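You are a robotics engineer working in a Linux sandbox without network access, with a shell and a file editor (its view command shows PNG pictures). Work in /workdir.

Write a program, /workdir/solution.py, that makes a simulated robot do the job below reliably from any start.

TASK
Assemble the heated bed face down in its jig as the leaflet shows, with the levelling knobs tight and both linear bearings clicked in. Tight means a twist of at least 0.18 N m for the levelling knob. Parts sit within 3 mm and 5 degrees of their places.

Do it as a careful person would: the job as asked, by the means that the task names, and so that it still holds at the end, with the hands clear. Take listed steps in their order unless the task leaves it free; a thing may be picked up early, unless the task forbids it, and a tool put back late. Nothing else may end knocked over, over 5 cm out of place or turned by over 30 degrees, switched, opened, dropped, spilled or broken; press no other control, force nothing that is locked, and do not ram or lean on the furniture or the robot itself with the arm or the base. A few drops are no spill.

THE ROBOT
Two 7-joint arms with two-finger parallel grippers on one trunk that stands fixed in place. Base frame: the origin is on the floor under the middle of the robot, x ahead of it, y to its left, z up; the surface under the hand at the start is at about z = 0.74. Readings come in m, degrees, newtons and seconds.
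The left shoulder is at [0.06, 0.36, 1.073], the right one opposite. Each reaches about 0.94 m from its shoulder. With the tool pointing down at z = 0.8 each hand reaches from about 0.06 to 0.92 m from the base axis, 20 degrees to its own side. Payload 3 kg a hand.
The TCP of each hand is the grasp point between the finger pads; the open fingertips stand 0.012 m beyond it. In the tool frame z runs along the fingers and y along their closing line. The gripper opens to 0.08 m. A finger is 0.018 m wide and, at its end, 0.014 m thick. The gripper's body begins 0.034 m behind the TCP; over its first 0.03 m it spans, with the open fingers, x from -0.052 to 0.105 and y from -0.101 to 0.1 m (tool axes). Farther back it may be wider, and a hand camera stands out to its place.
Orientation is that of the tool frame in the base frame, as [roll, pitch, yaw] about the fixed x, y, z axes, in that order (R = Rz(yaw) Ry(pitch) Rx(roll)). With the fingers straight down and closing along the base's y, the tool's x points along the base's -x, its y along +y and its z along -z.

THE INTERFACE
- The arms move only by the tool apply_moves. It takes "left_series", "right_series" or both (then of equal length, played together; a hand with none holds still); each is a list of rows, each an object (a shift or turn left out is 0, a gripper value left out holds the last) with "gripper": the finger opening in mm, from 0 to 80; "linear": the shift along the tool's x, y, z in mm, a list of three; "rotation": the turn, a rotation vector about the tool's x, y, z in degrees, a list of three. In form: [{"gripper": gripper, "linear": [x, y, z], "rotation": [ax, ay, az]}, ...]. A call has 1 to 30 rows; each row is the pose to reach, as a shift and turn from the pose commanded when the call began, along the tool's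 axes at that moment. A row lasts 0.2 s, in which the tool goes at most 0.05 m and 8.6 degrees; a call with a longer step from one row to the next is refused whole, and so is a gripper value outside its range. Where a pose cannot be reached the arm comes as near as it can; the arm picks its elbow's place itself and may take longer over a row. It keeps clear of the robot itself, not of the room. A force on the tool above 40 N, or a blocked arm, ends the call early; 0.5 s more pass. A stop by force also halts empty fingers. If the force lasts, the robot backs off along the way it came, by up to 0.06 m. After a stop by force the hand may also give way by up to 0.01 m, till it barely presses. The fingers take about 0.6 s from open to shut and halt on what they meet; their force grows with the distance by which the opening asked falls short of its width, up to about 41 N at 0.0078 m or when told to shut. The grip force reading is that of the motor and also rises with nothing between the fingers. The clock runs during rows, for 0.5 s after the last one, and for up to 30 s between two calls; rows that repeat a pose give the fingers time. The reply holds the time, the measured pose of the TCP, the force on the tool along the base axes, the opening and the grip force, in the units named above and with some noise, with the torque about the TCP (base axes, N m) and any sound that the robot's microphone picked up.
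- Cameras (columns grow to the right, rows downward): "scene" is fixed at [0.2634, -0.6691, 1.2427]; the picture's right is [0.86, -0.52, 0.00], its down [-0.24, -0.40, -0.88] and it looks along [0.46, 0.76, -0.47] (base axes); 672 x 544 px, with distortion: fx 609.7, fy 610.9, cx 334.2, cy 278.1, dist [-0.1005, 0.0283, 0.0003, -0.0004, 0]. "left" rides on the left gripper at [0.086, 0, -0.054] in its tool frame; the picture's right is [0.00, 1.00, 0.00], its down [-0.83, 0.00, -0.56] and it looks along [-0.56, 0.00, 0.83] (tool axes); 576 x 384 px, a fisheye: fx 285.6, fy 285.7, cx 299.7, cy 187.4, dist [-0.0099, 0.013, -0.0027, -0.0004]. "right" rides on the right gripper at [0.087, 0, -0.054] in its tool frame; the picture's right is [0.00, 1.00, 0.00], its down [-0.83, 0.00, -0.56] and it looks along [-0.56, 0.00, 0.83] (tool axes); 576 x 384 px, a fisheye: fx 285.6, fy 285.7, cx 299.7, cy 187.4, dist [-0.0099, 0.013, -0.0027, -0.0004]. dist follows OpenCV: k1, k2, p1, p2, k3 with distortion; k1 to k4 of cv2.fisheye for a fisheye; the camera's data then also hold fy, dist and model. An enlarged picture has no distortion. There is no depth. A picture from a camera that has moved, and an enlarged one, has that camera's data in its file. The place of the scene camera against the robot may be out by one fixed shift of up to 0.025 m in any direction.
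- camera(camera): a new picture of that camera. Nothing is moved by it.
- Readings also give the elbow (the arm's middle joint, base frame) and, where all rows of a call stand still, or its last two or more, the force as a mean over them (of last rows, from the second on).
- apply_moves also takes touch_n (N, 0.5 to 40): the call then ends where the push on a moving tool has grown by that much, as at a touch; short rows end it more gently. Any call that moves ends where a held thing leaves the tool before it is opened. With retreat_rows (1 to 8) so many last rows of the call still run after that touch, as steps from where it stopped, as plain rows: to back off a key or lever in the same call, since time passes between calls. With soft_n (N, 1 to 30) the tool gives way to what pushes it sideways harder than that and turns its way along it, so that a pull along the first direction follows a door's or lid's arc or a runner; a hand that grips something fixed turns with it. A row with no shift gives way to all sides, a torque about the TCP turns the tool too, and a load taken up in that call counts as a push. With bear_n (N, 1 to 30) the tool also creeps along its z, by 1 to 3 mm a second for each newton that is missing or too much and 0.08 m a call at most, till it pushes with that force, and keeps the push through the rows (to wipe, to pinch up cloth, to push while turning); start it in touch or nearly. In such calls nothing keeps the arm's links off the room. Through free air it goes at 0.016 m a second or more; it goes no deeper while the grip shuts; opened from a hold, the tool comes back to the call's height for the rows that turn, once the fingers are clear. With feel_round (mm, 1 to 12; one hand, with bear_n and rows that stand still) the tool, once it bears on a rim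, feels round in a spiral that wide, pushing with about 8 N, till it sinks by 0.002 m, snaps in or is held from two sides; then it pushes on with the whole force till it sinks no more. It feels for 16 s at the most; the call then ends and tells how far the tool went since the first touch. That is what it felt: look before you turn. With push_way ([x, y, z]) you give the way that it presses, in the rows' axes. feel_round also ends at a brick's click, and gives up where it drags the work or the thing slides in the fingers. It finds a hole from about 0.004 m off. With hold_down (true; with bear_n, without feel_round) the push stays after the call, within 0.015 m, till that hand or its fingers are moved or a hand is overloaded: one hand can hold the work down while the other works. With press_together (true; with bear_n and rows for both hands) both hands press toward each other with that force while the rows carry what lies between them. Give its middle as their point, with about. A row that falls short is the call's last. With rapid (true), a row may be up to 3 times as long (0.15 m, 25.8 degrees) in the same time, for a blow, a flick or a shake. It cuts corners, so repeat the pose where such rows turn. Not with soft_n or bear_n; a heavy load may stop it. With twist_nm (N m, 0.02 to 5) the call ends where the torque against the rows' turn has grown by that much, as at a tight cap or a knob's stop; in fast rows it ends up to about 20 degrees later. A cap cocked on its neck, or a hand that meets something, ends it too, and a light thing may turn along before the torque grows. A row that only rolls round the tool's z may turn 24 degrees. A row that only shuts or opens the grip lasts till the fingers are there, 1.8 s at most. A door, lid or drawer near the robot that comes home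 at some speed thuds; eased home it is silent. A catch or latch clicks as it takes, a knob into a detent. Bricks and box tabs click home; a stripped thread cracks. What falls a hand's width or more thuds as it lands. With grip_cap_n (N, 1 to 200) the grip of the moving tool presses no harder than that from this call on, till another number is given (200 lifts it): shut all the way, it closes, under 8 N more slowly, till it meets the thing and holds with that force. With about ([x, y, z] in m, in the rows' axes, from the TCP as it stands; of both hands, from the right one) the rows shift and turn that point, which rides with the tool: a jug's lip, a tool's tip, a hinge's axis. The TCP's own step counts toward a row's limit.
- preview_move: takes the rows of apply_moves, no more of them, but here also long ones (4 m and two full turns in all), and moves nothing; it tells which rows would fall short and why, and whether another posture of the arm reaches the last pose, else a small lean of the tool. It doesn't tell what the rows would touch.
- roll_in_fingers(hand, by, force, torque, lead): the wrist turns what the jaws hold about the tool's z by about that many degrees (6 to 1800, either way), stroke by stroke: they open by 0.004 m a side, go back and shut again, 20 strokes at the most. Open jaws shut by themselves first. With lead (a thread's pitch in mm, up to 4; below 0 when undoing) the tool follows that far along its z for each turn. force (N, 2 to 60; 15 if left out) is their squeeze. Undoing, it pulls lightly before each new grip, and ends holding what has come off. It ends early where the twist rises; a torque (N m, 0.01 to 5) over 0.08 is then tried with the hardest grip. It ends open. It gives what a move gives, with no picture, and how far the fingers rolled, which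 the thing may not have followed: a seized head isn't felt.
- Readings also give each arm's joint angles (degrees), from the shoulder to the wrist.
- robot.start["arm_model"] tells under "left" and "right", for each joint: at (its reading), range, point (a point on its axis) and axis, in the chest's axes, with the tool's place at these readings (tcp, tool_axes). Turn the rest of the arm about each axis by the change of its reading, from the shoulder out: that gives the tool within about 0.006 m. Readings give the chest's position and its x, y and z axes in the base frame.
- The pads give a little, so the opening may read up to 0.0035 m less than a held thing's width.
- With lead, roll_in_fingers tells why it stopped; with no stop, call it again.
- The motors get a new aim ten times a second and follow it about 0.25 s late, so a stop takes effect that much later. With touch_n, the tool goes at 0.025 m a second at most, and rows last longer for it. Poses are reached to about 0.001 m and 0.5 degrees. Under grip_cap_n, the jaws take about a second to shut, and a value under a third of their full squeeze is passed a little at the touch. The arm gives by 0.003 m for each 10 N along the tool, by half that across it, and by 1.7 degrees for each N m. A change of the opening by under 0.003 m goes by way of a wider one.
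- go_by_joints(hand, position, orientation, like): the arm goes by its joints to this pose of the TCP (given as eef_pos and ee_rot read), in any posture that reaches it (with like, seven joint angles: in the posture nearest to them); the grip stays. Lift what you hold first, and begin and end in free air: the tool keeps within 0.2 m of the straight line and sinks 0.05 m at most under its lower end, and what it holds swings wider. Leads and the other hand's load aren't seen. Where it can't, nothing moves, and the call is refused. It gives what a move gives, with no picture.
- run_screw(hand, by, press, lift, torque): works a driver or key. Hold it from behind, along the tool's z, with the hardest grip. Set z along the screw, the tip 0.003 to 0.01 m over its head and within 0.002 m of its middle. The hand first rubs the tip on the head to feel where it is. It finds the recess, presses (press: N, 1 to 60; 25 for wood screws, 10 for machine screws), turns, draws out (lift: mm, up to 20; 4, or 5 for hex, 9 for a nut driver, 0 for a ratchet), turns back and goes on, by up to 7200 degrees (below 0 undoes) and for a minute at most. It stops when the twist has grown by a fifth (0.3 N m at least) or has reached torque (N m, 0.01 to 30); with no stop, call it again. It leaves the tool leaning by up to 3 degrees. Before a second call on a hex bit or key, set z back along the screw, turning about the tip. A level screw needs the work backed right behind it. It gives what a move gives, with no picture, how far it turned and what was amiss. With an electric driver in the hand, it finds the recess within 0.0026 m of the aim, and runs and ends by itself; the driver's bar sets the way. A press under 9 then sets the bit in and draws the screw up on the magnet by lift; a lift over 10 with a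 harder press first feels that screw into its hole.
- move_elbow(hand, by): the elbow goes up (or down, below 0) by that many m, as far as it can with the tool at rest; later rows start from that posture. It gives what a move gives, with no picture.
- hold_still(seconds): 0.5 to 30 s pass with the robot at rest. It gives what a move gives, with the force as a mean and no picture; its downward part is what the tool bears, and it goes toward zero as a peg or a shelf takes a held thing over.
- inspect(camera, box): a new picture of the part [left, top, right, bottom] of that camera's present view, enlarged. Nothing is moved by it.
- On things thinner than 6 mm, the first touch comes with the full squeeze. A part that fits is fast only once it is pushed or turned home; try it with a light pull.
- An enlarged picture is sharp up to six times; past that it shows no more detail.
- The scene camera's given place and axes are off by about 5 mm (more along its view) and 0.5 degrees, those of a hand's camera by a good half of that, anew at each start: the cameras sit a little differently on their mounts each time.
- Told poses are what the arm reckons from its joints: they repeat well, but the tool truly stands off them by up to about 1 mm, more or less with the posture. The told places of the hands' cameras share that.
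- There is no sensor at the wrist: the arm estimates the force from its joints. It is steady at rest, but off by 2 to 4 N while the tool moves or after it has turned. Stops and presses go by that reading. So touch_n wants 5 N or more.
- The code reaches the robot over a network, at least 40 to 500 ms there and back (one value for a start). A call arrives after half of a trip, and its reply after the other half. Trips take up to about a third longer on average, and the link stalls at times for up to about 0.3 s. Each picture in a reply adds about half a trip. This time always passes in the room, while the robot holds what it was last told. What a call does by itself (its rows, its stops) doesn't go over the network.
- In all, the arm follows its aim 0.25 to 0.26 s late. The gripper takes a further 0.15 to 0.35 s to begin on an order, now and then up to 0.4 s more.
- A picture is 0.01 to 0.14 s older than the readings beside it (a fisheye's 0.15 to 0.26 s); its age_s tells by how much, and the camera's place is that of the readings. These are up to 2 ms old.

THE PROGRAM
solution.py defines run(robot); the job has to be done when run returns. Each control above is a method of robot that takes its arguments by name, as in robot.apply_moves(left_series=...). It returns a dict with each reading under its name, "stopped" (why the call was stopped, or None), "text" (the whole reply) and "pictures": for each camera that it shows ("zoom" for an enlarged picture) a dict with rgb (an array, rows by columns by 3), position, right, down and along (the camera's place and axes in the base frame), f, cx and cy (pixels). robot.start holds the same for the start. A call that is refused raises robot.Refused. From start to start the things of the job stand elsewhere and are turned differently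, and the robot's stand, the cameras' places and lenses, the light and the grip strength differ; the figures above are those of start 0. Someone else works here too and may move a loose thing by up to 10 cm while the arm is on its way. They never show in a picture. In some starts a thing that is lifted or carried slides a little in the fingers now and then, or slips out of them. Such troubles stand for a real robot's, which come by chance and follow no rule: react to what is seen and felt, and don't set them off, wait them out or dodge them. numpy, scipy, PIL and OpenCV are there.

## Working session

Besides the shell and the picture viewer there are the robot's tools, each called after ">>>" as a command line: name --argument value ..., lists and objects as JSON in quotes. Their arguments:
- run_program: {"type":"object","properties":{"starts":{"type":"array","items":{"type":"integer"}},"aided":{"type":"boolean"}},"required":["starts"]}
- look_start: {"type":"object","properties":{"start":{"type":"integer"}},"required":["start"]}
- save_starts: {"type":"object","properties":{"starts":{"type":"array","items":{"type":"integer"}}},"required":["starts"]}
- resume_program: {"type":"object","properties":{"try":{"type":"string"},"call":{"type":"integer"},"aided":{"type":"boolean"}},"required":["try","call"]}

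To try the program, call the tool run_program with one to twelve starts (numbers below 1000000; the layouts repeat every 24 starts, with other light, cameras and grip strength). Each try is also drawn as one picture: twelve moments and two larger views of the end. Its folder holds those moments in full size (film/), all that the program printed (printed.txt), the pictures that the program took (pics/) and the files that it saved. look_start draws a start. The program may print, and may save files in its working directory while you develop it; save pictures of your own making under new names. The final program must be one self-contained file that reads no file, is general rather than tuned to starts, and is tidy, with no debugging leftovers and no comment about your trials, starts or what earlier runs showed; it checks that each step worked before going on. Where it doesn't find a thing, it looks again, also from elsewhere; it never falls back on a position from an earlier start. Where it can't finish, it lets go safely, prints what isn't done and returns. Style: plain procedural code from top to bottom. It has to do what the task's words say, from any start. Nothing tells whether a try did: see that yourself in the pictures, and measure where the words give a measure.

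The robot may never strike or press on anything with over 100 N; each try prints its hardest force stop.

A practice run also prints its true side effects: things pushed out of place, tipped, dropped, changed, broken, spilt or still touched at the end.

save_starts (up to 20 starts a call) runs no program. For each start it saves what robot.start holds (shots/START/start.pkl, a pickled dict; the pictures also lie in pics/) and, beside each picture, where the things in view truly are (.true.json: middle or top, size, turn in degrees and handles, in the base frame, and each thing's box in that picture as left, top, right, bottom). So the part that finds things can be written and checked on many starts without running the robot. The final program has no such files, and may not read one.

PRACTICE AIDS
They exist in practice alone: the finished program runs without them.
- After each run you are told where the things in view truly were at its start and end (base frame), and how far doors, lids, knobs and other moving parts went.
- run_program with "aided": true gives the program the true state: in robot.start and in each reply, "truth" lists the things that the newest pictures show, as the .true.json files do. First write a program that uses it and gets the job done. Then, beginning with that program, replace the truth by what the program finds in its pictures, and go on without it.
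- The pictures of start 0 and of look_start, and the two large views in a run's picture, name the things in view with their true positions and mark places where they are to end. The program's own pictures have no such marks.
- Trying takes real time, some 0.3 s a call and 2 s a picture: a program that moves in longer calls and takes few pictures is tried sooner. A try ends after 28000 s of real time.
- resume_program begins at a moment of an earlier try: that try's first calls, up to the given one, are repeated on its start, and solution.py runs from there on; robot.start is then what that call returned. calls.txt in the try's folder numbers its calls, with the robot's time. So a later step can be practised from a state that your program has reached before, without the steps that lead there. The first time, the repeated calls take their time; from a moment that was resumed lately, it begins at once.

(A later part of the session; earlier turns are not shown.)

>>> run_program --starts '[84,85,86,87,88,89,90,91,92,93,94,95]'

```text
start 84: the program ran to its end; ended at 1312 s after 742 calls; force stops 0; side effects: none; picture: runs/026_start84/film.png
truly, at the start (base frame, m): cable guide middle [0.767, -0.076, 0.747], turned 126.0 degrees; short silicone spacer middle [0.473, 0.007, 0.747], turned 79.0 degrees; silicone spacer middle [0.789, 0.042, 0.749], turned -109.0 degrees; silicone spacer middle [0.689, -0.063, 0.749], turned -128.0 degrees; silicone spacer middle [0.55, -0.225, 0.749], turned 50.0 degrees; bed carriage middle [0.443, 0.241, 0.749], turned -1.0 degrees; linear bearing middle [0.641, -0.066, 0.747], turned -121.0 degrees; linear bearing middle [0.518, -0.278, 0.747], turned 56.0 degrees; levelling knob middle [0.518,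 -0.056, 0.747], turned -51.0 degrees; levelling knob middle [0.644, -0.185, 0.747], turned 76.0 degrees; levelling knob middle [0.924, -0.245, 0.747], turned 73.0 degrees; levelling knob middle [0.902, 0.311, 0.747], turned -123.0 degrees; pinned planet carrier middle [0.58, -0.395, 0.755], turned -70.0 degrees; heated bed middle [0.655, 0.09, 0.758], turned -90.0 degrees; bare stepper motor middle [0.57, -0.505, 0.771], turned -86.0 degrees; ring gear housing middle [0.707, -0.469, 0.751], turned -78.0 degrees
truly, at the end (base frame, m): cable guide middle [0.73, 0.033, 0.75], turned -92.0 degrees; short silicone spacer middle [0.725, 0.02, 0.753], turned 98.0 degrees; silicone spacer middle [0.585, 0.021, 0.752], turned 154.0 degrees; silicone spacer middle [0.725, 0.16, 0.752], turned -109.0 degrees; silicone spacer middle [0.585, 0.16, 0.752], turned 100.0 degrees; bed carriage middle [0.655, 0.089, 0.77], turned -90.0 degrees; linear bearing middle [0.618, 0.089, 0.775], turned -90.0 degrees; linear bearing middle [0.692, 0.089, 0.774], turned 90.0 degrees; levelling knob middle [0.725, 0.019, 0.77], turned -167.0 degrees; levelling knob middle [0.726, 0.159, 0.77], turned 54.0 degrees; levelling knob middle [0.585, 0.02, 0.77], turned 52.0 degrees; levelling knob middle [0.586, 0.16, 0.77], turned 156.0 degrees; bare stepper motor middle [0.57, -0.505, 0.771], turned -86.0 degrees; pinned planet carrier middle [0.58, -0.395, 0.755], turned -70.0 degrees; ring gear housing middle [0.707, -0.469, 0.751], turned -78.0 degrees; bearing bridge middle [0.727, -0.807, 0.758], turned -98.0 degrees
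The heated bed is assembled.

start 85: the program ran to its end; ended at 1247 s after 662 calls; force stops 0; side effects: none; picture: runs/026_start85/film.png
truly, at the start (base frame, m): cable guide middle [0.445, 0.073, 0.747], turned 152.0 degrees; short silicone spacer middle [0.387, -0.149, 0.747], turned 22.0 degrees; silicone spacer middle [0.524, -0.139, 0.749], turned -51.0 degrees; silicone spacer middle [0.777, -0.001, 0.749], turned 95.0 degrees; silicone spacer middle [0.731, -0.077, 0.749], turned 104.0 degrees; bed carriage middle [0.704, 0.477, 0.749], turned -71.0 degrees; linear bearing middle [0.687, -0.013, 0.747], turned 111.0 degrees; linear bearing middle [0.594, -0.164, 0.747], turned 60.0 degrees; levelling knob middle [0.584, -0.009, 0.747], turned -75.0 degrees; levelling knob middle [0.81, -0.193, 0.747], turned 93.0 degrees; levelling knob middle [0.711, -0.215, 0.747], turned 121.0 degrees; levelling knob middle [0.568, 0.331, 0.747], turned 91.0 degrees; pinned planet carrier middle [0.58, -0.345, 0.755], turned -70.0 degrees; bare stepper motor middle [0.57, -0.455, 0.771], turned -86.0 degrees; ring gear housing middle [0.707, -0.418, 0.751], turned -78.0 degrees; heated bed middle [0.655, 0.14, 0.758], turned -90.0 degrees
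truly, at the end (base frame, m): cable guide middle [0.731, 0.084, 0.75], turned -88.0 degrees; short silicone spacer middle [0.725, 0.069, 0.753], turned 93.0 degrees; silicone spacer middle [0.585, 0.071, 0.752], turned 128.0 degrees; bed carriage middle [0.656, 0.14, 0.77], turned -90.0 degrees; linear bearing middle [0.693, 0.14, 0.774], turned 90.0 degrees; linear bearing middle [0.619, 0.141, 0.775], turned 90.0 degrees; levelling knob middle [0.725, 0.21, 0.77], turned -97.0 degrees; levelling knob middle [0.585, 0.07, 0.77], turned 52.0 degrees; levelling knob middle [0.585, 0.21, 0.77], turned 97.0 degrees; levelling knob middle [0.725, 0.07, 0.77], turned -48.0 degrees; bare stepper motor middle [0.57, -0.455, 0.771], turned -86.0 degrees; pinned planet carrier middle [0.58, -0.345, 0.755], turned -70.0 degrees; ring gear housing middle [0.707, -0.418, 0.751], turned -78.0 degrees; bearing bridge middle [0.728, -0.756, 0.758], turned -98.0 degrees; leaflet middle [0.899, -0.59, 0.873], turned -90.0 degrees
The heated bed is assembled.

start 86: the program ran to its end; ended at 986 s after 613 calls; force stops 6, the hardest at 50 N; side effects: none; picture: runs/026_start86/film.png
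truly, at the start (base frame, m): cable guide middle [0.675, 0.001, 0.747], turned 121.0 degrees; short silicone spacer middle [0.467, -0.097, 0.747], turned -10.0 degrees; silicone spacer middle [0.596, -0.265, 0.749], turned -18.0 degrees; silicone spacer middle [0.773, -0.186, 0.749], turned 59.0 degrees; silicone spacer middle [0.505, -0.16, 0.749], turned -97.0 degrees; bed carriage middle [0.564, 0.458, 0.749], turned 59.0 degrees; linear bearing middle [0.622, -0.169, 0.747], turned 165.0 degrees; linear bearing middle [0.727, -0.268, 0.747], turned -43.0 degrees; levelling knob middle [0.585, -0.057, 0.747], turned 166.0 degrees; levelling knob middle [0.76, -0.04, 0.747], turned -169.0 degrees; levelling knob middle [0.454, 0.076, 0.747], turned -151.0 degrees; levelling knob middle [0.492, 0.223, 0.747], turned -12.0 degrees; heated bed middle [0.655, 0.14, 0.758], turned -90.0 degrees; pinned planet carrier middle [0.58, -0.345, 0.755], turned -70.0 degrees; ring gear housing middle [0.707, -0.418, 0.751], turned -78.0 degrees; bare stepper motor middle [0.57, -0.455, 0.771], turned -86.0 degrees
truly, at the end (base frame, m): cable guide middle [0.73, 0.084, 0.75], turned -87.0 degrees; short silicone spacer middle [0.724, 0.069, 0.753], turned 81.0 degrees; silicone spacer middle [0.571, 0.069, 0.751], turned 175.0 degrees; silicone spacer middle [0.584, 0.209, 0.752], turned 134.0 degrees; silicone spacer middle [0.724, 0.209, 0.752], turned -31.0 degrees; bed carriage middle [0.564, 0.458, 0.749], turned 59.0 degrees; linear bearing middle [0.622, -0.169, 0.747], turned 165.0 degrees; linear bearing middle [0.727, -0.268, 0.747], turned -43.0 degrees; levelling knob middle [0.585, -0.057, 0.747], turned 166.0 degrees; levelling knob middle [0.76, -0.04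, 0.747], turned -169.0 degrees; levelling knob middle [0.454, 0.076, 0.747], turned -151.0 degrees; levelling knob middle [0.492, 0.223, 0.747], turned -12.0 degrees; bare stepper motor middle [0.57, -0.455, 0.771], turned -86.0 degrees; pinned planet carrier middle [0.58, -0.345, 0.755], turned -70.0 degrees; ring gear housing middle [0.707, -0.418, 0.751], turned -78.0 degrees; bearing bridge middle [0.728, -0.756, 0.758], turned -98.0 degrees
Stopped: dev stop surveys. Not done: spacer, carriage, knob, knob, knob, knob, bearing, bearing

start 87: the program ran to its end; ended at 1097 s after 610 calls; force stops 0; side effects: none; picture: runs/026_start87/film.png
truly, at the start (base frame, m): cable guide middle [0.78, -0.119, 0.747], turned 10.0 degrees; short silicone spacer middle [0.603, -0.054, 0.747], turned 111.0 degrees; silicone spacer middle [0.781, 0.235, 0.749], turned 115.0 degrees; silicone spacer middle [0.675, 0.001, 0.749], turned -47.0 degrees; silicone spacer middle [0.368, 0.0, 0.749], turned -62.0 degrees; bed carriage middle [0.574, 0.482, 0.749], turned -159.0 degrees; linear bearing middle [0.663, 0.048, 0.747], turned 143.0 degrees; linear bearing middle [0.733, -0.173, 0.747], turned 11.0 degrees; levelling knob middle [0.49, 0.159, 0.747], turned 20.0 degrees; levelling knob middle [0.477, 0.0, 0.747], turned 29.0 degrees; levelling knob middle [0.579, -0.172, 0.747], turned -177.0 degrees; levelling knob middle [0.758, 0.365, 0.747], turned -115.0 degrees; heated bed middle [0.655, 0.19, 0.758], turned -90.0 degrees; pinned planet carrier middle [0.58, -0.295, 0.755], turned -70.0 degrees; bare stepper motor middle [0.57, -0.405, 0.771], turned -86.0 degrees; ring gear housing middle [0.707, -0.369, 0.751], turned -78.0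 degrees
truly, at the end (base frame, m): cable guide middle [0.73, 0.135, 0.75], turned -89.0 degrees; short silicone spacer middle [0.724, 0.12, 0.753], turned 106.0 degrees; silicone spacer middle [0.584, 0.121, 0.752], turned 46.0 degrees; silicone spacer middle [0.584, 0.26, 0.752], turned -20.0 degrees; silicone spacer middle [0.724, 0.261, 0.752], turned 7.0 degrees; bed carriage middle [0.655, 0.191, 0.77], turned 90.0 degrees; linear bearing middle [0.692, 0.191, 0.774], turned 90.0 degrees; linear bearing middle [0.618, 0.191, 0.775], turned -90.0 degrees; levelling knob middle [0.724, 0.121, 0.77], turned -82.0 degrees; levelling knob middle [0.724, 0.261, 0.77], turned -8.0 degrees; levelling knob middle [0.584, 0.121, 0.77], turned 138.0 degrees; levelling knob middle [0.584, 0.261, 0.77], turned 126.0 degrees; bare stepper motor middle [0.57, -0.405, 0.771], turned -86.0 degrees; pinned planet carrier middle [0.58, -0.295, 0.755], turned -70.0 degrees; bearing bridge middle [0.727, -0.707, 0.758], turned -98.0 degrees; ring gear housing middle [0.707, -0.369, 0.751], turned -78.0 degrees
The heated bed is assembled.

start 88: the program ran to its end; ended at 1357 s after 729 calls; force stops 0; side effects: none; picture: runs/026_start88/film.png
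truly, at the start (base frame, m): cable guide middle [0.662, -0.177, 0.747], turned 168.0 degrees; short silicone spacer middle [0.565, -0.056, 0.747], turned -146.0 degrees; silicone spacer middle [0.576, 0.201, 0.749], turned 15.0 degrees; silicone spacer middle [0.58, -0.14, 0.749], turned 46.0 degrees; silicone spacer middle [0.516, 0.058, 0.749], turned -178.0 degrees; bed carriage middle [0.587, 0.443, 0.749], turned 17.0 degrees; linear bearing middle [0.767, -0.015, 0.747], turned 166.0 degrees; linear bearing middle [0.836, -0.003, 0.747], turned 75.0 degrees; levelling knob middle [0.8, -0.166, 0.747], turned 17.0 degrees; levelling knob middle [0.515, -0.175, 0.747], turned 142.0 degrees; levelling knob middle [0.644, -0.062, 0.747], turned -30.0 degrees; levelling knob middle [0.514, 0.134, 0.747], turned 102.0 degrees; pinned planet carrier middle [0.63, -0.295, 0.755], turned -70.0 degrees; bare stepper motor middle [0.62, -0.405, 0.771], turned -86.0 degrees; heated bed middle [0.705, 0.19, 0.758], turned -90.0 degrees; ring gear housing middle [0.757, -0.369, 0.751], turned -78.0 degrees
truly, at the end (base frame, m): cable guide middle [0.78, 0.134, 0.75], turned -89.0 degrees; short silicone spacer middle [0.774, 0.12, 0.753], turned -126.0 degrees; silicone spacer middle [0.774, 0.26, 0.752], turned -18.0 degrees; silicone spacer middle [0.635, 0.12, 0.752], turned 71.0 degrees; silicone spacer middle [0.635, 0.26, 0.752], turned -160.0 degrees; bed carriage middle [0.705, 0.19, 0.77], turned -90.0 degrees; linear bearing middle [0.742, 0.19, 0.774], turned 90.0 degrees; linear bearing middle [0.668, 0.19, 0.775], turned 90.0 degrees; levelling knob middle [0.634, 0.121, 0.77], turned -36.0 degrees; levelling knob middle [0.775, 0.26, 0.77], turned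 120.0 degrees; levelling knob middle [0.635, 0.261, 0.77], turned -85.0 degrees; levelling knob middle [0.774, 0.12, 0.77], turned 14.0 degrees; bare stepper motor middle [0.62, -0.405, 0.771], turned -86.0 degrees; pinned planet carrier middle [0.63, -0.295, 0.755], turned -70.0 degrees; ring gear housing middle [0.757, -0.369, 0.751], turned -78.0 degrees; bearing bridge middle [0.777, -0.707, 0.758], turned -98.0 degrees
The heated bed is assembled.

start 89: the program ran to its end; ended at 1252 s after 645 calls; force stops 0; side effects: none; picture: runs/026_start89/film.png
truly, at the start (base frame, m): cable guide middle [0.719, 0.045, 0.747], turned -27.0 degrees; short silicone spacer middle [0.695, -0.006, 0.747], turned -72.0 degrees; silicone spacer middle [0.595, -0.189, 0.749], turned 11.0 degrees; silicone spacer middle [0.472, 0.192, 0.749], turned 70.0 degrees; silicone spacer middle [0.75, -0.014, 0.749], turned -69.0 degrees; bed carriage middle [0.659, 0.426, 0.749], turned -108.0 degrees; linear bearing middle [0.433, 0.084, 0.747], turned 48.0 degrees; linear bearing middle [0.426, 0.005, 0.747], turned 130.0 degrees; levelling knob middle [0.55, 0.019, 0.747], turned -18.0 degrees; levelling knob middle [0.5, 0.105, 0.747], turned -121.0 degrees; levelling knob middle [0.423, -0.158, 0.747], turned -178.0 degrees; levelling knob middle [0.875, 0.432, 0.747], turned 77.0 degrees; pinned planet carrier middle [0.58, -0.295, 0.755], turned -70.0 degrees; heated bed middle [0.655, 0.19, 0.758], turned -90.0 degrees; ring gear housing middle [0.707, -0.369, 0.751], turned -78.0 degrees; bare stepper motor middle [0.57, -0.405, 0.771], turned -86.0 degrees
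truly, at the end (base frame, m): cable guide middle [0.73, 0.133, 0.75], turned -90.0 degrees; short silicone spacer middle [0.725, 0.119, 0.753], turned -26.0 degrees; silicone spacer middle [0.585, 0.26, 0.752], turned 64.0 degrees; silicone spacer middle [0.725, 0.259, 0.752], turned 120.0 degrees; silicone spacer middle [0.585, 0.12, 0.752], turned 6.0 degrees; bed carriage middle [0.655, 0.19, 0.77], turned -90.0 degrees; linear bearing middle [0.692, 0.19, 0.774], turned 90.0 degrees; linear bearing middle [0.618, 0.19, 0.775], turned 90.0 degrees; levelling knob middle [0.725, 0.26, 0.77], turned -41.0 degrees; levelling knob middle [0.725, 0.12, 0.77], turned 164.0 degrees; levelling knob middle [0.585, 0.26, 0.77], turned 155.0 degrees; levelling knob middle [0.585, 0.12, 0.77], turned -9.0 degrees; bare stepper motor middle [0.57, -0.405, 0.771], turned -86.0 degrees; pinned planet carrier middle [0.58, -0.295, 0.755], turned -70.0 degrees; bearing bridge middle [0.727, -0.707, 0.758], turned -98.0 degrees; ring gear housing middle [0.707, -0.369, 0.751], turned -78.0 degrees
The heated bed is assembled.

start 90: the program ran to its end; ended at 1895 s after 967 calls; force stops 0; side effects: none; picture: runs/026_start90/film.png
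truly, at the start (base frame, m): cable guide middle [0.46, -0.067, 0.747], turned 82.0 degrees; short silicone spacer middle [0.666, -0.18, 0.747], turned 112.0 degrees; silicone spacer middle [0.441, -0.191, 0.749], turned 116.0 degrees; silicone spacer middle [0.646, -0.042, 0.749], turned -96.0 degrees; silicone spacer middle [0.654, -0.24, 0.749], turned -104.0 degrees; bed carriage middle [0.451, 0.368, 0.749], turned 135.0 degrees; linear bearing middle [0.899, -0.115, 0.747], turned 10.0 degrees; linear bearing middle [0.593, -0.085, 0.747], turned -9.0 degrees; levelling knob middle [0.49, 0.047, 0.747], turned 32.0 degrees; levelling knob middle [0.564, -0.155, 0.747], turned 3.0 degrees; levelling knob middle [0.818, -0.171, 0.747], turned 144.0 degrees; levelling knob middle [0.631, 0.282, 0.747], turned 135.0 degrees; heated bed middle [0.655, 0.14, 0.758], turned -90.0 degrees; pinned planet carrier middle [0.58, -0.345, 0.755], turned -70.0 degrees; bare stepper motor middle [0.57, -0.455, 0.771], turned -86.0 degrees; ring gear housing middle [0.707, -0.418, 0.751], turned -78.0 degrees
truly, at the end (base frame, m): cable guide middle [0.73, 0.084, 0.75], turned -92.0 degrees; short silicone spacer middle [0.725, 0.071, 0.753], turned -120.0 degrees; silicone spacer middle [0.585, 0.211, 0.752], turned -71.0 degrees; silicone spacer middle [0.585, 0.071, 0.752], turned -61.0 degrees; bed carriage middle [0.655, 0.14, 0.77], turned 90.0 degrees; linear bearing middle [0.618, 0.14, 0.775], turned 90.0 degrees; linear bearing middle [0.692, 0.14, 0.774], turned -91.0 degrees; levelling knob middle [0.725, 0.07, 0.77], turned 9.0 degrees; levelling knob middle [0.585, 0.211, 0.77], turned -68.0 degrees; levelling knob middle [0.585, 0.071, 0.77], turned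 105.0 degrees; levelling knob middle [0.725, 0.21, 0.77], turned 109.0 degrees; bare stepper motor middle [0.57, -0.455, 0.771], turned -86.0 degrees; pinned planet carrier middle [0.58, -0.345, 0.755], turned -70.0 degrees; ring gear housing middle [0.707, -0.418, 0.751], turned -78.0 degrees; bearing bridge middle [0.728, -0.756, 0.758], turned -98.0 degrees; leaflet middle [0.899, -0.59, 0.873], turned -90.0 degrees
The heated bed is assembled.

start 91: the program ran to its end; ended at 1341 s after 635 calls; force stops 0; side effects: none; picture: runs/026_start91/film.png
truly, at the start (base frame, m): cable guide middle [0.657, 0.016, 0.747], turned 28.0 degrees; short silicone spacer middle [0.688, -0.042, 0.747], turned -79.0 degrees; silicone spacer middle [0.654, -0.122, 0.749], turned -60.0 degrees; silicone spacer middle [0.506, -0.064, 0.749], turned 102.0 degrees; silicone spacer middle [0.447, -0.012, 0.749], turned 111.0 degrees; bed carriage middle [0.449, 0.444, 0.749], turned 113.0 degrees; linear bearing middle [0.563, -0.133, 0.747], turned -100.0 degrees; linear bearing middle [0.594, 0.04, 0.747], turned 106.0 degrees; levelling knob middle [0.465, 0.085, 0.747], turned -35.0 degrees; levelling knob middle [0.485, 0.152, 0.747], turned -171.0 degrees; levelling knob middle [0.5, 0.004, 0.747], turned -124.0 degrees; levelling knob middle [0.712, 0.486, 0.747], turned 121.0 degrees; pinned planet carrier middle [0.58, -0.295, 0.755], turned -70.0 degrees; bare stepper motor middle [0.57, -0.405, 0.771], turned -86.0 degrees; ring gear housing middle [0.707, -0.368, 0.751], turned -78.0 degrees; heated bed middle [0.655, 0.19, 0.758], turned -90.0 degrees
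truly, at the end (base frame, m): cable guide middle [0.73, 0.134, 0.75], turned -90.0 degrees; short silicone spacer middle [0.725, 0.12, 0.753], turned -75.0 degrees; silicone spacer middle [0.585, 0.121, 0.752], turned -45.0 degrees; silicone spacer middle [0.725, 0.26, 0.752], turned 151.0 degrees; bed carriage middle [0.655, 0.191, 0.77], turned 90.0 degrees; linear bearing middle [0.618, 0.191, 0.775], turned -90.0 degrees; linear bearing middle [0.692, 0.191, 0.774], turned 90.0 degrees; levelling knob middle [0.725, 0.26, 0.77], turned -78.0 degrees; levelling knob middle [0.725, 0.12, 0.77], turned 100.0 degrees; levelling knob middle [0.585, 0.26, 0.77], turned -176.0 degrees; levelling knob middle [0.585, 0.12, 0.77], turned 13.0 degrees; bare stepper motor middle [0.57, -0.405, 0.771], turned -86.0 degrees; pinned planet carrier middle [0.58, -0.295, 0.755], turned -70.0 degrees; bearing bridge middle [0.728, -0.706, 0.758], turned -98.0 degrees; ring gear housing middle [0.707, -0.368, 0.751], turned -78.0 degrees; leaflet middle [0.899, -0.54, 0.873], turned -90.0 degrees
The heated bed is assembled.

start 92: the program ran to its end; ended at 1218 s after 672 calls; force stops 0; side effects: none; picture: runs/026_start92/film.png
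truly, at the start (base frame, m): cable guide middle [0.636, -0.015, 0.747], turned -80.0 degrees; short silicone spacer middle [0.777, 0.143, 0.747], turned 174.0 degrees; silicone spacer middle [0.585, -0.107, 0.749], turned -111.0 degrees; silicone spacer middle [0.43, 0.038, 0.749], turned -60.0 degrees; silicone spacer middle [0.746, -0.079, 0.749], turned -35.0 degrees; bed carriage middle [0.533, 0.379, 0.749], turned -36.0 degrees; linear bearing middle [0.515, -0.066, 0.747], turned -88.0 degrees; linear bearing middle [0.59, -0.19, 0.747], turned -92.0 degrees; levelling knob middle [0.916, -0.177, 0.747], turned 127.0 degrees; levelling knob middle [0.574, -0.023, 0.747], turned 67.0 degrees; levelling knob middle [0.437, -0.163, 0.747], turned 159.0 degrees; levelling knob middle [0.704, 0.295, 0.747], turned 0.0 degrees; heated bed middle [0.655, 0.14, 0.758], turned -90.0 degrees; pinned planet carrier middle [0.58, -0.345, 0.755], turned -70.0 degrees; ring gear housing middle [0.707, -0.418, 0.751], turned -78.0 degrees; bare stepper motor middle [0.57, -0.455, 0.771], turned -86.0 degrees
truly, at the end (base frame, m): cable guide middle [0.731, 0.084, 0.75], turned -90.0 degrees; short silicone spacer middle [0.725, 0.07, 0.753], turned 94.0 degrees; silicone spacer middle [0.585, 0.21, 0.752], turned -75.0 degrees; silicone spacer middle [0.585, 0.07, 0.752], turned 55.0 degrees; bed carriage middle [0.655, 0.14, 0.77], turned -90.0 degrees; linear bearing middle [0.692, 0.14, 0.774], turned -90.0 degrees; linear bearing middle [0.618, 0.14, 0.775], turned -90.0 degrees; levelling knob middle [0.585, 0.07, 0.77], turned 82.0 degrees; levelling knob middle [0.725, 0.07, 0.77], turned -41.0 degrees; levelling knob middle [0.725, 0.21, 0.77], turned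 146.0 degrees; levelling knob middle [0.585, 0.21, 0.77], turned -83.0 degrees; bare stepper motor middle [0.57, -0.455, 0.771], turned -86.0 degrees; pinned planet carrier middle [0.58, -0.345, 0.755], turned -70.0 degrees; ring gear housing middle [0.707, -0.418, 0.751], turned -78.0 degrees; bearing bridge middle [0.728, -0.756, 0.758], turned -98.0 degrees; leaflet middle [0.899, -0.59, 0.873], turned -90.0 degrees
The heated bed is assembled.

start 93: the program ran to its end; ended at 1190 s after 620 calls; force stops 0; side effects: none; picture: runs/026_start93/film.png
truly, at the start (base frame, m): cable guide middle [0.841, -0.318, 0.747], turned -85.0 degrees; short silicone spacer middle [0.562, 0.018, 0.747], turned 148.0 degrees; silicone spacer middle [0.725, -0.274, 0.749], turned -58.0 degrees; silicone spacer middle [0.679, -0.093, 0.749], turned 38.0 degrees; silicone spacer middle [0.437, 0.041, 0.749], turned -51.0 degrees; bed carriage middle [0.639, 0.432, 0.749], turned -8.0 degrees; linear bearing middle [0.483, -0.084, 0.747], turned 80.0 degrees; linear bearing middle [0.696, -0.039, 0.747], turned -25.0 degrees; levelling knob middle [0.798, -0.083, 0.747], turned -1.0 degrees; levelling knob middle [0.825, 0.223, 0.747], turned -128.0 degrees; levelling knob middle [0.609, -0.124, 0.747], turned -158.0 degrees; levelling knob middle [0.824, 0.38, 0.747], turned -143.0 degrees; pinned planet carrier middle [0.63, -0.395, 0.755], turned -70.0 degrees; heated bed middle [0.705, 0.09, 0.758], turned -90.0 degrees; bare stepper motor middle [0.62, -0.505, 0.771], turned -86.0 degrees
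truly, at the end (base frame, m): cable guide middle [0.78, 0.034, 0.75], turned -90.0 degrees; short silicone spacer middle [0.775, 0.02, 0.753], turned 158.0 degrees; silicone spacer middle [0.635, 0.021, 0.752], turned 13.0 degrees; silicone spacer middle [0.635, 0.161, 0.752], turned 48.0 degrees; silicone spacer middle [0.776, 0.16, 0.752], turned -27.0 degrees; bed carriage middle [0.705, 0.09, 0.77], turned -90.0 degrees; linear bearing middle [0.742, 0.09, 0.774], turned 90.0 degrees; linear bearing middle [0.668, 0.091, 0.775], turned -91.0 degrees; levelling knob middle [0.635, 0.021, 0.77], turned -15.0 degrees; levelling knob middle [0.635, 0.161, 0.77], turned 58.0 degrees; levelling knob middle [0.775, 0.02, 0.77], turned 100.0 degrees; levelling knob middle [0.775, 0.16, 0.77], turned 141.0 degrees; bare stepper motor middle [0.62, -0.505, 0.771], turned -86.0 degrees; pinned planet carrier middle [0.63, -0.395, 0.755], turned -70.0 degrees; ring gear housing middle [0.757, -0.468, 0.751], turned -78.0 degrees; bearing bridge middle [0.778, -0.806, 0.758], turned -98.0 degrees
The heated bed is assembled.

start 94: the program ran to its end; ended at 1200 s after 636 calls; force stops 0; side effects: none; picture: runs/026_start94/film.png
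truly, at the start (base frame, m): cable guide middle [0.491, 0.077, 0.747], turned 108.0 degrees; short silicone spacer middle [0.733, -0.209, 0.747], turned 39.0 degrees; silicone spacer middle [0.738, -0.094, 0.749], turned 124.0 degrees; silicone spacer middle [0.559, -0.023, 0.749], turned -114.0 degrees; silicone spacer middle [0.445, -0.125, 0.749], turned -171.0 degrees; bed carriage middle [0.59, 0.401, 0.749], turned 179.0 degrees; linear bearing middle [0.403, -0.067, 0.747], turned -84.0 degrees; linear bearing middle [0.602, -0.111, 0.747], turned 95.0 degrees; levelling knob middle [0.669, -0.048, 0.747], turned -27.0 degrees; levelling knob middle [0.401, 0.041, 0.747], turned -26.0 degrees; levelling knob middle [0.741, -0.285, 0.747], turned -14.0 degrees; levelling knob middle [0.478, 0.198, 0.747], turned 132.0 degrees; pinned planet carrier middle [0.58, -0.345, 0.755], turned -70.0 degrees; ring gear housing middle [0.707, -0.418, 0.751], turned -78.0 degrees; bare stepper motor middle [0.57, -0.455, 0.771], turned -86.0 degrees; heated bed middle [0.655, 0.14, 0.758], turned -90.0 degrees
truly, at the end (base frame, m): cable guide middle [0.73, 0.084, 0.75], turned -90.0 degrees; short silicone spacer middle [0.724, 0.07, 0.753], turned 134.0 degrees; silicone spacer middle [0.584, 0.071, 0.752], turned 166.0 degrees; silicone spacer middle [0.585, 0.211, 0.752], turned -85.0 degrees; silicone spacer middle [0.725, 0.21, 0.752], turned -107.0 degrees; bed carriage middle [0.655, 0.14, 0.77], turned 90.0 degrees; linear bearing middle [0.692, 0.14, 0.774], turned -90.0 degrees; linear bearing middle [0.618, 0.141, 0.775], turned 90.0 degrees; levelling knob middle [0.585, 0.211, 0.77], turned -89.0 degrees; levelling knob middle [0.725, 0.21, 0.77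], turned -69.0 degrees; levelling knob middle [0.584, 0.071, 0.77], turned -43.0 degrees; levelling knob middle [0.724, 0.07, 0.77], turned 37.0 degrees; bare stepper motor middle [0.57, -0.455, 0.771], turned -86.0 degrees; pinned planet carrier middle [0.58, -0.345, 0.755], turned -70.0 degrees; ring gear housing middle [0.707, -0.418, 0.751], turned -78.0 degrees; bearing bridge middle [0.728, -0.756, 0.758], turned -98.0 degrees
The heated bed is assembled.

start 95: the program ran to its end; ended at 1103 s after 629 calls; force stops 0; side effects: none; picture: runs/026_start95/film.png
truly, at the start (base frame, m): cable guide middle [0.737, -0.082, 0.747], turned 127.0 degrees; short silicone spacer middle [0.433, 0.038, 0.747], turned 11.0 degrees; silicone spacer middle [0.79, 0.124, 0.749], turned -179.0 degrees; silicone spacer middle [0.386, -0.142, 0.749], turned 153.0 degrees; silicone spacer middle [0.48, -0.066, 0.749], turned -100.0 degrees; bed carriage middle [0.509, 0.404, 0.749], turned 106.0 degrees; linear bearing middle [0.48, 0.106, 0.747], turned 133.0 degrees; linear bearing middle [0.681, -0.01, 0.747], turned 95.0 degrees; levelling knob middle [0.82, -0.139, 0.747], turned -14.0 degrees; levelling knob middle [0.597, -0.047, 0.747], turned -3.0 degrees; levelling knob middle [0.629, -0.179, 0.747], turned 44.0 degrees; levelling knob middle [0.773, 0.332, 0.747], turned 8.0 degrees; pinned planet carrier middle [0.58, -0.345, 0.755], turned -70.0 degrees; bare stepper motor middle [0.57, -0.455, 0.771], turned -86.0 degrees; ring gear housing middle [0.707, -0.418, 0.751], turned -78.0 degrees; heated bed middle [0.655, 0.14, 0.758], turned -90.0 degrees
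truly, at the end (base frame, m): cable guide middle [0.73, 0.084, 0.75], turned -90.0 degrees; short silicone spacer middle [0.724, 0.07, 0.753], turned 30.0 degrees; silicone spacer middle [0.585, 0.071, 0.752], turned 101.0 degrees; silicone spacer middle [0.585, 0.21, 0.752], turned -167.0 degrees; silicone spacer middle [0.726, 0.21, 0.752], turned -61.0 degrees; bed carriage middle [0.655, 0.14, 0.77], turned 90.0 degrees; linear bearing middle [0.692, 0.14, 0.774], turned 90.0 degrees; linear bearing middle [0.618, 0.14, 0.775], turned 90.0 degrees; levelling knob middle [0.585, 0.071, 0.77], turned -75.0 degrees; levelling knob middle [0.725, 0.07, 0.77], turned -83.0 degrees; levelling knob middle [0.585, 0.211, 0.77], turned -2.0 degrees; levelling knob middle [0.725, 0.21, 0.77], turned -101.0 degrees; bare stepper motor middle [0.57, -0.455, 0.771], turned -86.0 degrees; pinned planet carrier middle [0.58, -0.345, 0.755], turned -70.0 degrees; ring gear housing middle [0.707, -0.418, 0.751], turned -78.0 degrees; bearing bridge middle [0.728, -0.756, 0.758], turned -98.0 degrees
The heated bed is assembled.
```

```bash
cd /workdir; python3 an.py 026
```

```text
84 | ca33:.pd.pi sh80:.pi sp105:.pi sp130:.pd.pi sp177:..pi ca208:.pi kn236:.p~i17[5,53,43,53,30] kn315:.pd.pi20[-5,48,11,40,28] kn423:.pd.pi17[18,61,23,6,52] kn520:.GG.pd.pi16[1,23,39,60,48] be645:.pd.pi be700:..pi
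85 | ca33:.pi sh58:.pi sp83:.pi sp108:.pd.pi sp155:.pd.pi ca202:.pi kn230:.pi18[12,49,22,43,30] kn310:.pi16[-19,27,59,44,34] kn384:.pd.pi16[8,36,28,29,57] kn480:.pd.pi16[4,19,35,37,36] be576:.pi be606:.p~~i!POPM
86 | ca33:.p~i sh60:.pi sp85:.pi sp110:.pd.p!IF.P.P.!P.pd.pi sp261:.P.!PS.!P.P.S.P.PS.!P.!PS.P.P.S.P.PS.P.!PS
87 | ca33:.pd.pi sh80:.p~i sp107:.p~i sp134:.pi sp159:.pi ca184:.pi kn212:.pi19[16,46,33,12,31] kn295:.pi16[-1,28,46,36,20] kn369:.pi16[-2,26,24,28,23] kn443:.pi17[20,26,10,39,41] be520:.pi be550:.pd.pi
88 | ca33:.pd.p!IF.pi sh119:.pi sp144:.P.pi sp183:.pi sp208:.pi ca233:.pi kn261:.pi21[-4,22,25,7,37] kn350:.pi16[12,32,28,18,27] kn424:.pi20[30,35,18,7,29] kn510:.pd.pi19[0,61,22,32,43] be615:.pd.pi be669:.pd.pi
89 | ca33:.pd.pi sh79:.pi sp104:.pi sp129:.pd.pi sp176:.pd.pi ca223:.pi kn251:.pi17[28,38,32,16,36] kn328:.pi17[30,15,23,36,41] kn405:.pi18[41,16,29,41,28] kn485:.pd.pi16[-8,33,44,31,22] be579:.pi be609:.pi
90 | ca33:.P.pi sh67:.pd.pi sp114:.pd.pi sp161:.pi sp186:.pd.pi ca233:.pi kn261:.pi77[1,25,39,44,40] kn518:.pi40[-1,27,49,39,34] kn664:.pi17[17,32,23,26,48] kn741:.pd.pi18[42,13,9,52,19] be843:.pi be873:.GG..pd.pi
91 | ca33:.pd.pi sh80:.p~i sp107:.pi sp132:.pi sp157:.pi ca182:.pi kn210:.pi19[-5,25,10,23,43] kn293:.pi29[37,-4,-4,38,28] kn406:.pi16[1,23,34,18,26] kn480:.pi21[-3,7,18,20,28] be569:.pi be599:.pi
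92 | ca33:.pi sh58:.pi sp83:.pi sp108:.pi sp133:.pd.pi ca180:.pi kn208:.pi18[25,11,24,24,25] kn288:.pi18[-32,12,71,28,18] kn368:.pi17[15,30,24,37,24] kn445:.GG.pd.pi20[1,35,31,28,36] be582:.pi be612:.pd.pi
93 | ca33:.pd.pi sh80:.pi sp105:.pi sp130:.pi sp155:.pd.pi ca202:.pi kn230:.pi17[-11,46,65,59,38] kn307:.pi17[58,33,16,42,42] kn384:.pi16[4,37,71,58,72] kn458:.pd.pi16[4,42,35,44,55] be554:.pi be584:.pi
94 | ca33:.P.pi sh66:.pd.p~i sp115:.pi sp140:.pi sp165:.pd.pi ca212:.pi kn240:.pi17[13,28,37,30,27] kn317:.pi16[22,33,36,35,34] kn391:.pi17[39,52,27,7,28] kn468:.pd.pi17[30,7,33,50,33] be567:..pi be600:.pi
95 | ca33:.pd.pi sh80:.pi sp105:.pi sp130:.pi sp155:.pi ca180:.pi kn208:.pi17[8,48,28,29,32] kn285:.pi18[9,37,46,15,49] kn365:.pd.pi16[9,18,51,37,26] kn461:.pd.pi18[40,18,4,64,31] be563:.pi be593:.pi
```

```bash
cd /workdir; awk '/== call 110/,/== call 261/' runs/026_start86/trace.txt | sed -n '/#152/,$p' | grep -v 'sight_bed\|park' | cut -c1-210 | head -100
```

```text
#152 233 l fly<cross<travel [584.7 209.9 815.6] F=[0 0 0] Tz=-0.2 g=80.0/0 q=23,-29 
  fit46 pic61 refine<measure_fitted at=[584.7 210.5 742.6] d=[ 0.  0.  0. -0.  0. -0.] q=0.00
  > measure_fitted(left, spacer, [584.7 210.5 742.6]y-60t0) -> None
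#155 240 r fly<cross<travel [429.5 -99.9 979.7] F=[-1 -4 -3] Tz=0.04 g=79.8/0 q=26,31 
#157 243 r fly<cross<travel [719.8 -99.7 979.3] F=[-3 -3 -2] Tz=0.01 g=79.8/0 q=17,28 
#159 246 r fly<cross<travel [ 720.  -380.1  979.6] F=[-1 -1 -4] Tz=0.23 g=79.8/0 q=14,2 
#161 249 r fly<cross<travel [ 430.3 -400.   980.3] F=[-4 -1 -3] Tz=0.02 g=79.8/0 q=10,-10 
#164 253 l fly<cross<travel [430.3 499.7 980.6] F=[ 1  3 -4] Tz=-0.07 g=80.0/0 q=13,-25 
#166 256 l fly<cross<travel [720.5 479.  980.1] F=[ 1  2 -6] Tz=0.03 g=80.0/0 q=16,-6 
#168 259 l fly<cross<travel [719.3 199.5 979.5] F=[-1  0 -6] Tz=0.1 g=80.0/0 q=22,21 
#170 262 l fly<cross<travel [429.4 200.7 980. ] F=[ 0  3 -5] Tz=0.01 g=80.0/0 q=28,14 
#172 266 l fly<cross<travel [653.9 139.7 889.1] F=[-1 -1 -1] Tz=-0.08 g=80.0/0 q=27,-58 
  > best_spot(spacer, left, ()) -> [536.  58. 745.]
#177 270 l fly<cross<travel [535.7  57.9 836.8] F=[ 1  0 -4] Tz=-0.09 g=80.0/0 q=18,10 
  > match(.., spacer, [536.  58. 745.]) -> (0.77, [532.8  69.3 748. ]y10t90)
  fit55 pic75 refine<measure_loose at=[533.4  69.2 748. ] d=[ 0.1 -0.2 -0.   0.   0.  -3.6] q=1.00
  > plan_grip(left, left, spacer, [533.4  69.2 748. ]y6t90, ()) -> pose=[560.6  68.9 756.4]y96t148 held=[-8. -0. 15.]y-180t122 opening=80 ready=False
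#180 275 l fly<cross<travel [560.8  68.7 813.9] F=[-2 -1 -3] Tz=0.07 g=80.0/0 q=49,-60 
  fit56 pic76 refine<measure_loose at=[535.   51.1 748. ] d=[-0.3 -0.2  0.   0.   0.  -0.6] q=0.99
#182 276 l pick<take<bring [560.7  68.6 814. ] F=[-3 -1 -2] Tz=0.19 g=80.0/0 q=49,-60 
#183 277 l fly<pick<take [560.3  68.2 778.9] F=[-2  0 -4] Tz=0.18 g=80.0/0 q=45,-61 
#184 280 l creep<pick<take [560.7  68.4 757.9] F=[1 0 3] Tz=-0.16 g=79.8/0 q=43,-62 
#185 285 l pick<take<bring [574.5  72.4 760.7] F=[29 -1  2] Tz=0.08 g=21.1/34 q=42,-62 
#186 287 l let_go<pick<take [559.8  68.4 757.8] F=[-3 -2  2] Tz=0.07 g=79.4/0 q=43,-62 
#187 289 l fly<let_go<pick [559.9  68.  811.6] F=[ 0  0 -2] Tz=-0.27 g=79.5/0 q=49,-60 
#188 290 l let_go<pick<take [559.9  67.9 811.6] F=[ 0  0 -2] Tz=-0.18 g=79.5/0 q=49,-60 
  > pick(left, spacer, pose=[560.6  68.9 756.4]y96t148 held=[-8. -0. 15.]y-180t122 opening=80 ready=False) -> False
#189 293 l fly<cross<travel [560.8  67.9 835.1] F=[ 0  1 -1] Tz=-0.31 g=79.5/0 q=16,9 
  > best_spot(spacer, left, ([536.  58. 745.])) -> [580.  60. 745.]
#191 294 l fly<cross<travel [579.8  60.1 834.7] F=[4 1 0] Tz=-0.01 g=79.5/0 q=15,9 
  > match(.., spacer, [580.  60. 745.]) -> (0.79, [571.5  71.  751. ]y30t90)
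  fit57 pic79 refine<measure_loose at=[571.2  71.  751.1] d=[-0.3  0.   0.1  0.   0.  -0.1] q=0.91
  > plan_grip(left, left, spacer, [571.2  71.  751.1]y30t90, ([560.6  68.9 756.4]y96t148)) -> pose=[560.7  61.2 759.5]y120t148 held=[-8.  0. 15.]y-180t122 opening=54 ready=False
#194 298 l fly<cross<travel [560.7  61.1 817.4] F=[ 0  0 -1] Tz=-0.01 g=79.5/0 q=34,-27 
  fit58 pic80 refine<measure_loose at=[580.1  55.4 751.1] d=[ 0.  -0.  -0.  -0.  -0.  -0.4] q=0.96
#196 300 l pick<take<bring [560.8  61.5 817.2] F=[1 1 0] Tz=0.03 g=53.6/0 q=34,-27 
#197 301 l fly<pick<take [561.2  61.9 781.2] F=[ 1  0 -1] Tz=-0.09 g=53.8/0 q=30,-29 
#198 304 l creep<pick<take [561.1  61.1 759.1] F=[0 2 1] Tz=0.07 g=53.6/0 q=27,-30 
#199 310 l pick<take<bring [574.3  70.1 760.6] F=[31 12 -4] Tz=0.31 g=19.5/34 q=27,-30 
#200 311 l let_go<pick<take [560.7  61.4 759.4] F=[1 2 1] Tz=0.05 g=54.6/0 q=27,-30 
#201 313 l fly<let_go<pick [560.8  61.7 814.7] F=[0 0 0] Tz=-0.14 g=54.6/0 q=33,-27 
#202 314 l let_go<pick<take [560.7  61.7 814.6] F=[0 1 0] Tz=-0.09 g=80.0/0 q=33,-27 
  > pick(left, spacer, pose=[560.7  61.2 759.5]y120t148 held=[-8.  0. 15.]y-180t122 opening=54 ready=False) -> False
#203 317 l fly<cross<travel [560.6  61.7 835.5] F=[ 1  2 -2] Tz=-0.06 g=80.0/0 q=14,8 
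  > best_spot(spacer, left, ([536.  58. 745.], [580.  60. 745.])) -> [580.  60. 745.]
#205 318 l fly<cross<travel [580.1  59.7 835.9] F=[1 2 1] Tz=-0.17 g=80.0/0 q=14,8 
  > match(.., spacer, [580.  60. 745.]) -> (0.78, [571.5  71.8 751. ]y30t90)
  fit59 pic83 refine<measure_loose at=[571.   71.9 751.1] d=[-0.6  0.   0.1  0.   0.  -0.6] q=0.89
  > plan_grip(left, left, spacer, [571.   71.9 751.1]y29t90, ([560.6  68.9 756.4]y96t148, [560.7  61.2 759.5]y120t148)) -> pose=[566.8  50.9 759.4]y119t132 held=[ 4.7 -0.  17.5]y-180t138 opening=54 ready=False
#208 323 l fly<cross<travel [566.3  50.7 817.1] F=[4 2 4] Tz=0.06 g=80.0/0 q=10,-15 
  fit60 pic84 refine<measure_loose at=[571.4  71.7 751.3] d=[ 0.3 -0.2  0.2  0.   0.  -0.8] q=0.72
  fit61 pic84 refine<measure_loose at=[571.3  71.4 753. ] d=[-0.1 -0.2  1.4  1.9  0.4  0. ] q=0.90
#210 324 l pick<take<bring [566.5  50.7 817.4] F=[3 2 3] Tz=0.04 g=54.1/0 q=10,-15 
#211 326 l fly<pick<take [567.   50.5 782.8] F=[5 1 3] Tz=0.11 g=54.1/0 q=10,-14 
#212 328 l creep<pick<take [567.1  50.3 761. ] F=[-1  1  1] Tz=-0.04 g=54.1/0 q=9,-14 
#213 330 l pick<take<bring [581.   59.3 762.6] F=[3 2 0] Tz=0.1 g=19.2/34 q=9,-16 !! stopped in row 1 (left hand): the force on the tool passed its limit at 43 N (the readings are from after the stop)
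#214 331 l fly<pick<take [565.4  49.8 812.3] F=[ 0  0 -1] Tz=-0.07 g=21.0/0 q=9,-15 
#215 333 l let_go<pick<take [565.4  49.4 812.3] F=[-2  0 -1] Tz=-0.27 g=54.1/0 q=9,-15 
#216 335 l fly<let_go<pick [565.2  49.  867.1] F=[ 0  1 -1] Tz=0.06 g=54.1/0 q=10,-16 
#217 336 l let_go<pick<take [565.3  49.1 867. ] F=[ 0  0 -2] Tz=0.01 g=80.0/0 q=10,-16 
  > pick(left, spacer, pose=[566.8  50.9 759.4]y119t132 held=[ 4.7 -0.  17.5]y-180t138 opening=54 ready=False) -> False
#218 339 l fly<cross<travel [566.   49.1 836.1] F=[-3  2 -2] Tz=0.28 g=80.0/0 q=13,8 
  > best_spot(spacer, left, ([536.  58. 745.], [580.  60. 745.], [580.  60. 745.])) -> [ 774. -184.  745.]
#221 347 r fly<cross<travel [ 774.3 -184.3  835.2] F=[-3 -2 -3] Tz=0.02 g=79.8/0 q=11,5 
  > match(.., spacer, [ 774. -184.  745.]) -> (0.73, [ 774.  -186.4  739.7]y10t0)
  fit62 pic87 refine<measure_loose at=[ 773.9 -186.5  739.6] d=[-0.1 -0.1 -0.1 -0.  -0.  -0. ] q=1.00
  > plan_grip(right, left, spacer, [ 773.9 -186.5  739.6]y10t0, ([560.6  68.9 756.4]y96t148, [560.7  61.2 759.5]y120t148, [566.8  50.9 759.4]y119t132)) -> pose=[ 773.9 -186.5  757.6]y-125t180 held=[ 0. -0. 18.]
#224 351 r fly<cross<travel [ 773.8 -186.8  815.8] F=[-1 -1  0] Tz=-0.16 g=79.8/0 q=17,-32 
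  fit63 pic88 refine<measure_loose at=[ 773.3 -186.2  739.8] d=[-0.6  0.3  0.3 -0.  -0.   0. ] q=1.00
#226 353 r pick<take<bring [ 773.8 -186.7  815.8] F=[-2 -1 -2] Tz=-0.14 g=26.4/0 q=17,-32 
#227 354 r fly<pick<take [ 773.4 -185.5  779.9] F=[ 0 -1 -1] Tz=-0.2 g=26.4/0 q=17,-32 
#228 357 r creep<pick<take [ 773.4 -186.   757.5] F=[-2  0  0] Tz=0.17 g=26.4/0 q=16,-32 
#229 358 r pick<take<bring [ 773.4 -186.   757.5] F=[-2  0  0] Tz=0.11 g=14.9/34 q=16,-32 
#230 360 r fly<pick<take [ 773.4 -186.5  812.2] F=[-2  0 -1] Tz=0.02 g=14.9/34 q=17,-33 
  > pick(right, spacer, pose=[ 773.9 -186.5  757.6]y-125t180 held=[ 0. -0. 18.]y-180t180 opening=26 ready=False) -> True
  fit64 pic89 refine<measure_held at=[ 773.6 -186.4  795.9] d=[-0.1 -0.2 -1.7 -0.2 -0.3 -0. ] q=1.00
  > plan_set_down(right, left, spacer, [-0.1 -0.1 16.3]y-180t180) -> [ 520. -160.  756.]y-90t180
#232 363 r fly<cross<travel [ 520.4 -160.   811.4] F=[0 0 0] Tz=-0.07 g=14.9/34 q=28,-48 
#234 365 r fly<set_down<take [ 520.2 -160.3  779.7] F=[-2  0  0] Tz=-0.11 g=14.9/35 q=24,-44 
#235 367 r creep<set_down<take [ 519.6 -160.   756.4] F=[1 0 2] Tz=0.09 g=14.9/34 q=21,-42 
#236 369 r let_go<set_down<take [ 519.6 -160.   756.3] F=[ 1  1 -1] Tz=0.17 g=18.9/0 q=21,-42 
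#237 370 r fly<let_go<set_down [ 519.9 -160.1  811.7] F=[ 2  1 -1] Tz=-0.04 g=18.9/0 q=28,-48 
#238 372 r let_go<set_down<take [ 519.9 -160.1  811.6] F=[ 1  0 -1] Tz=0.03 g=79.8/0 q=28,-48 
  > set_down(right, left, spacer, [ 0. -0. 18.]y-180t180) -> None
#239 375 r fly<cross<travel [ 519.8 -160.   835.7] F=[ 0 -1 -3] Tz=0.2 g=79.8/0 q=18,9 
  > best_spot(spacer, left, ([536.  58. 745.], [580.  60. 745.], [580.  60. 745.])) -> [ 522. -160.  745.]
#242 384 l fly<cross<travel [ 522.2 -160.7  836.6] F=[-3  0 -1] Tz=0.3 g=80.0/0 q=18,10 
  > match(.., spacer, [ 522. -160.  745.]) -> (0.78, [ 518.8 -160.8  739.7]y20t0)
  fit65 pic93 refine<measure_loose at=[ 518.7 -160.9  739.5] d=[-0.1 -0.1 -0.2 -0.  -0.  -0. ] q=1.00
  > plan_grip(left, left, spacer, [ 518.7 -160.9  739.5]y20t0, ([560.6  68.9 756.4]y96t148, [560.7  61.2 759.5]y120t148, [566.8  50.9 759.4]y119t132)) -> pose=[ 518.7 -160.9  757.5]y80t180 held=[ 0.  0. 18.]y18
#245 388 l fly<cross<travel [ 518.7 -161.2  815.8] F=[-4  1 -1] Tz=0.1 g=80.0/0 q=28,-36 
  fit66 pic94 refine<measure_loose at=[ 518.6 -161.2  739.5] d=[-0.1 -0.3 -0.   0.   0.   0. ] q=1.00
#247 390 l pick<take<bring [ 518.7 -161.2  816. ] F=[-3  0 -1] Tz=0.0 g=25.6/0 q=28,-36 
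#248 391 l fly<pick<take [ 518.8 -161.9  779.5] F=[-1  0  0] Tz=0.08 g=25.6/0 q=26,-35 
#249 394 l creep<pick<take [ 518.6 -161.2  757.9] F=[-2 -1  1] Tz=0.18 g=25.6/0 q=25,-34 
#250 395 l pick<take<bring [ 518.6 -161.2  757.9] F=[-2 -1  0] Tz=0.25 g=15.0/34 q=25,-34 
#251 396 l fly<pick<take [ 518.8 -160.8  812.1] F=[-1 -2  0] Tz=0.09 g=15.0/34 q=27,-36 
  > pick(left, spacer, pose=[ 518.7 -160.9  757.5]y80t180 held=[ 0.  0. 18.]y180t180 opening=26 ready=True) -> True
#252 400 l fly<cross<travel [585.  211.1 810.2] F=[ 0  0 -1] Tz=0.02 g=15.0/34 q=19,-33 
  fit67 pic95 refine<measure_held at=[584.7 211.3 793.1] d=[ 0.7 -0.1 -0.9  0.3 -1.5  0. ] q=1.00
```

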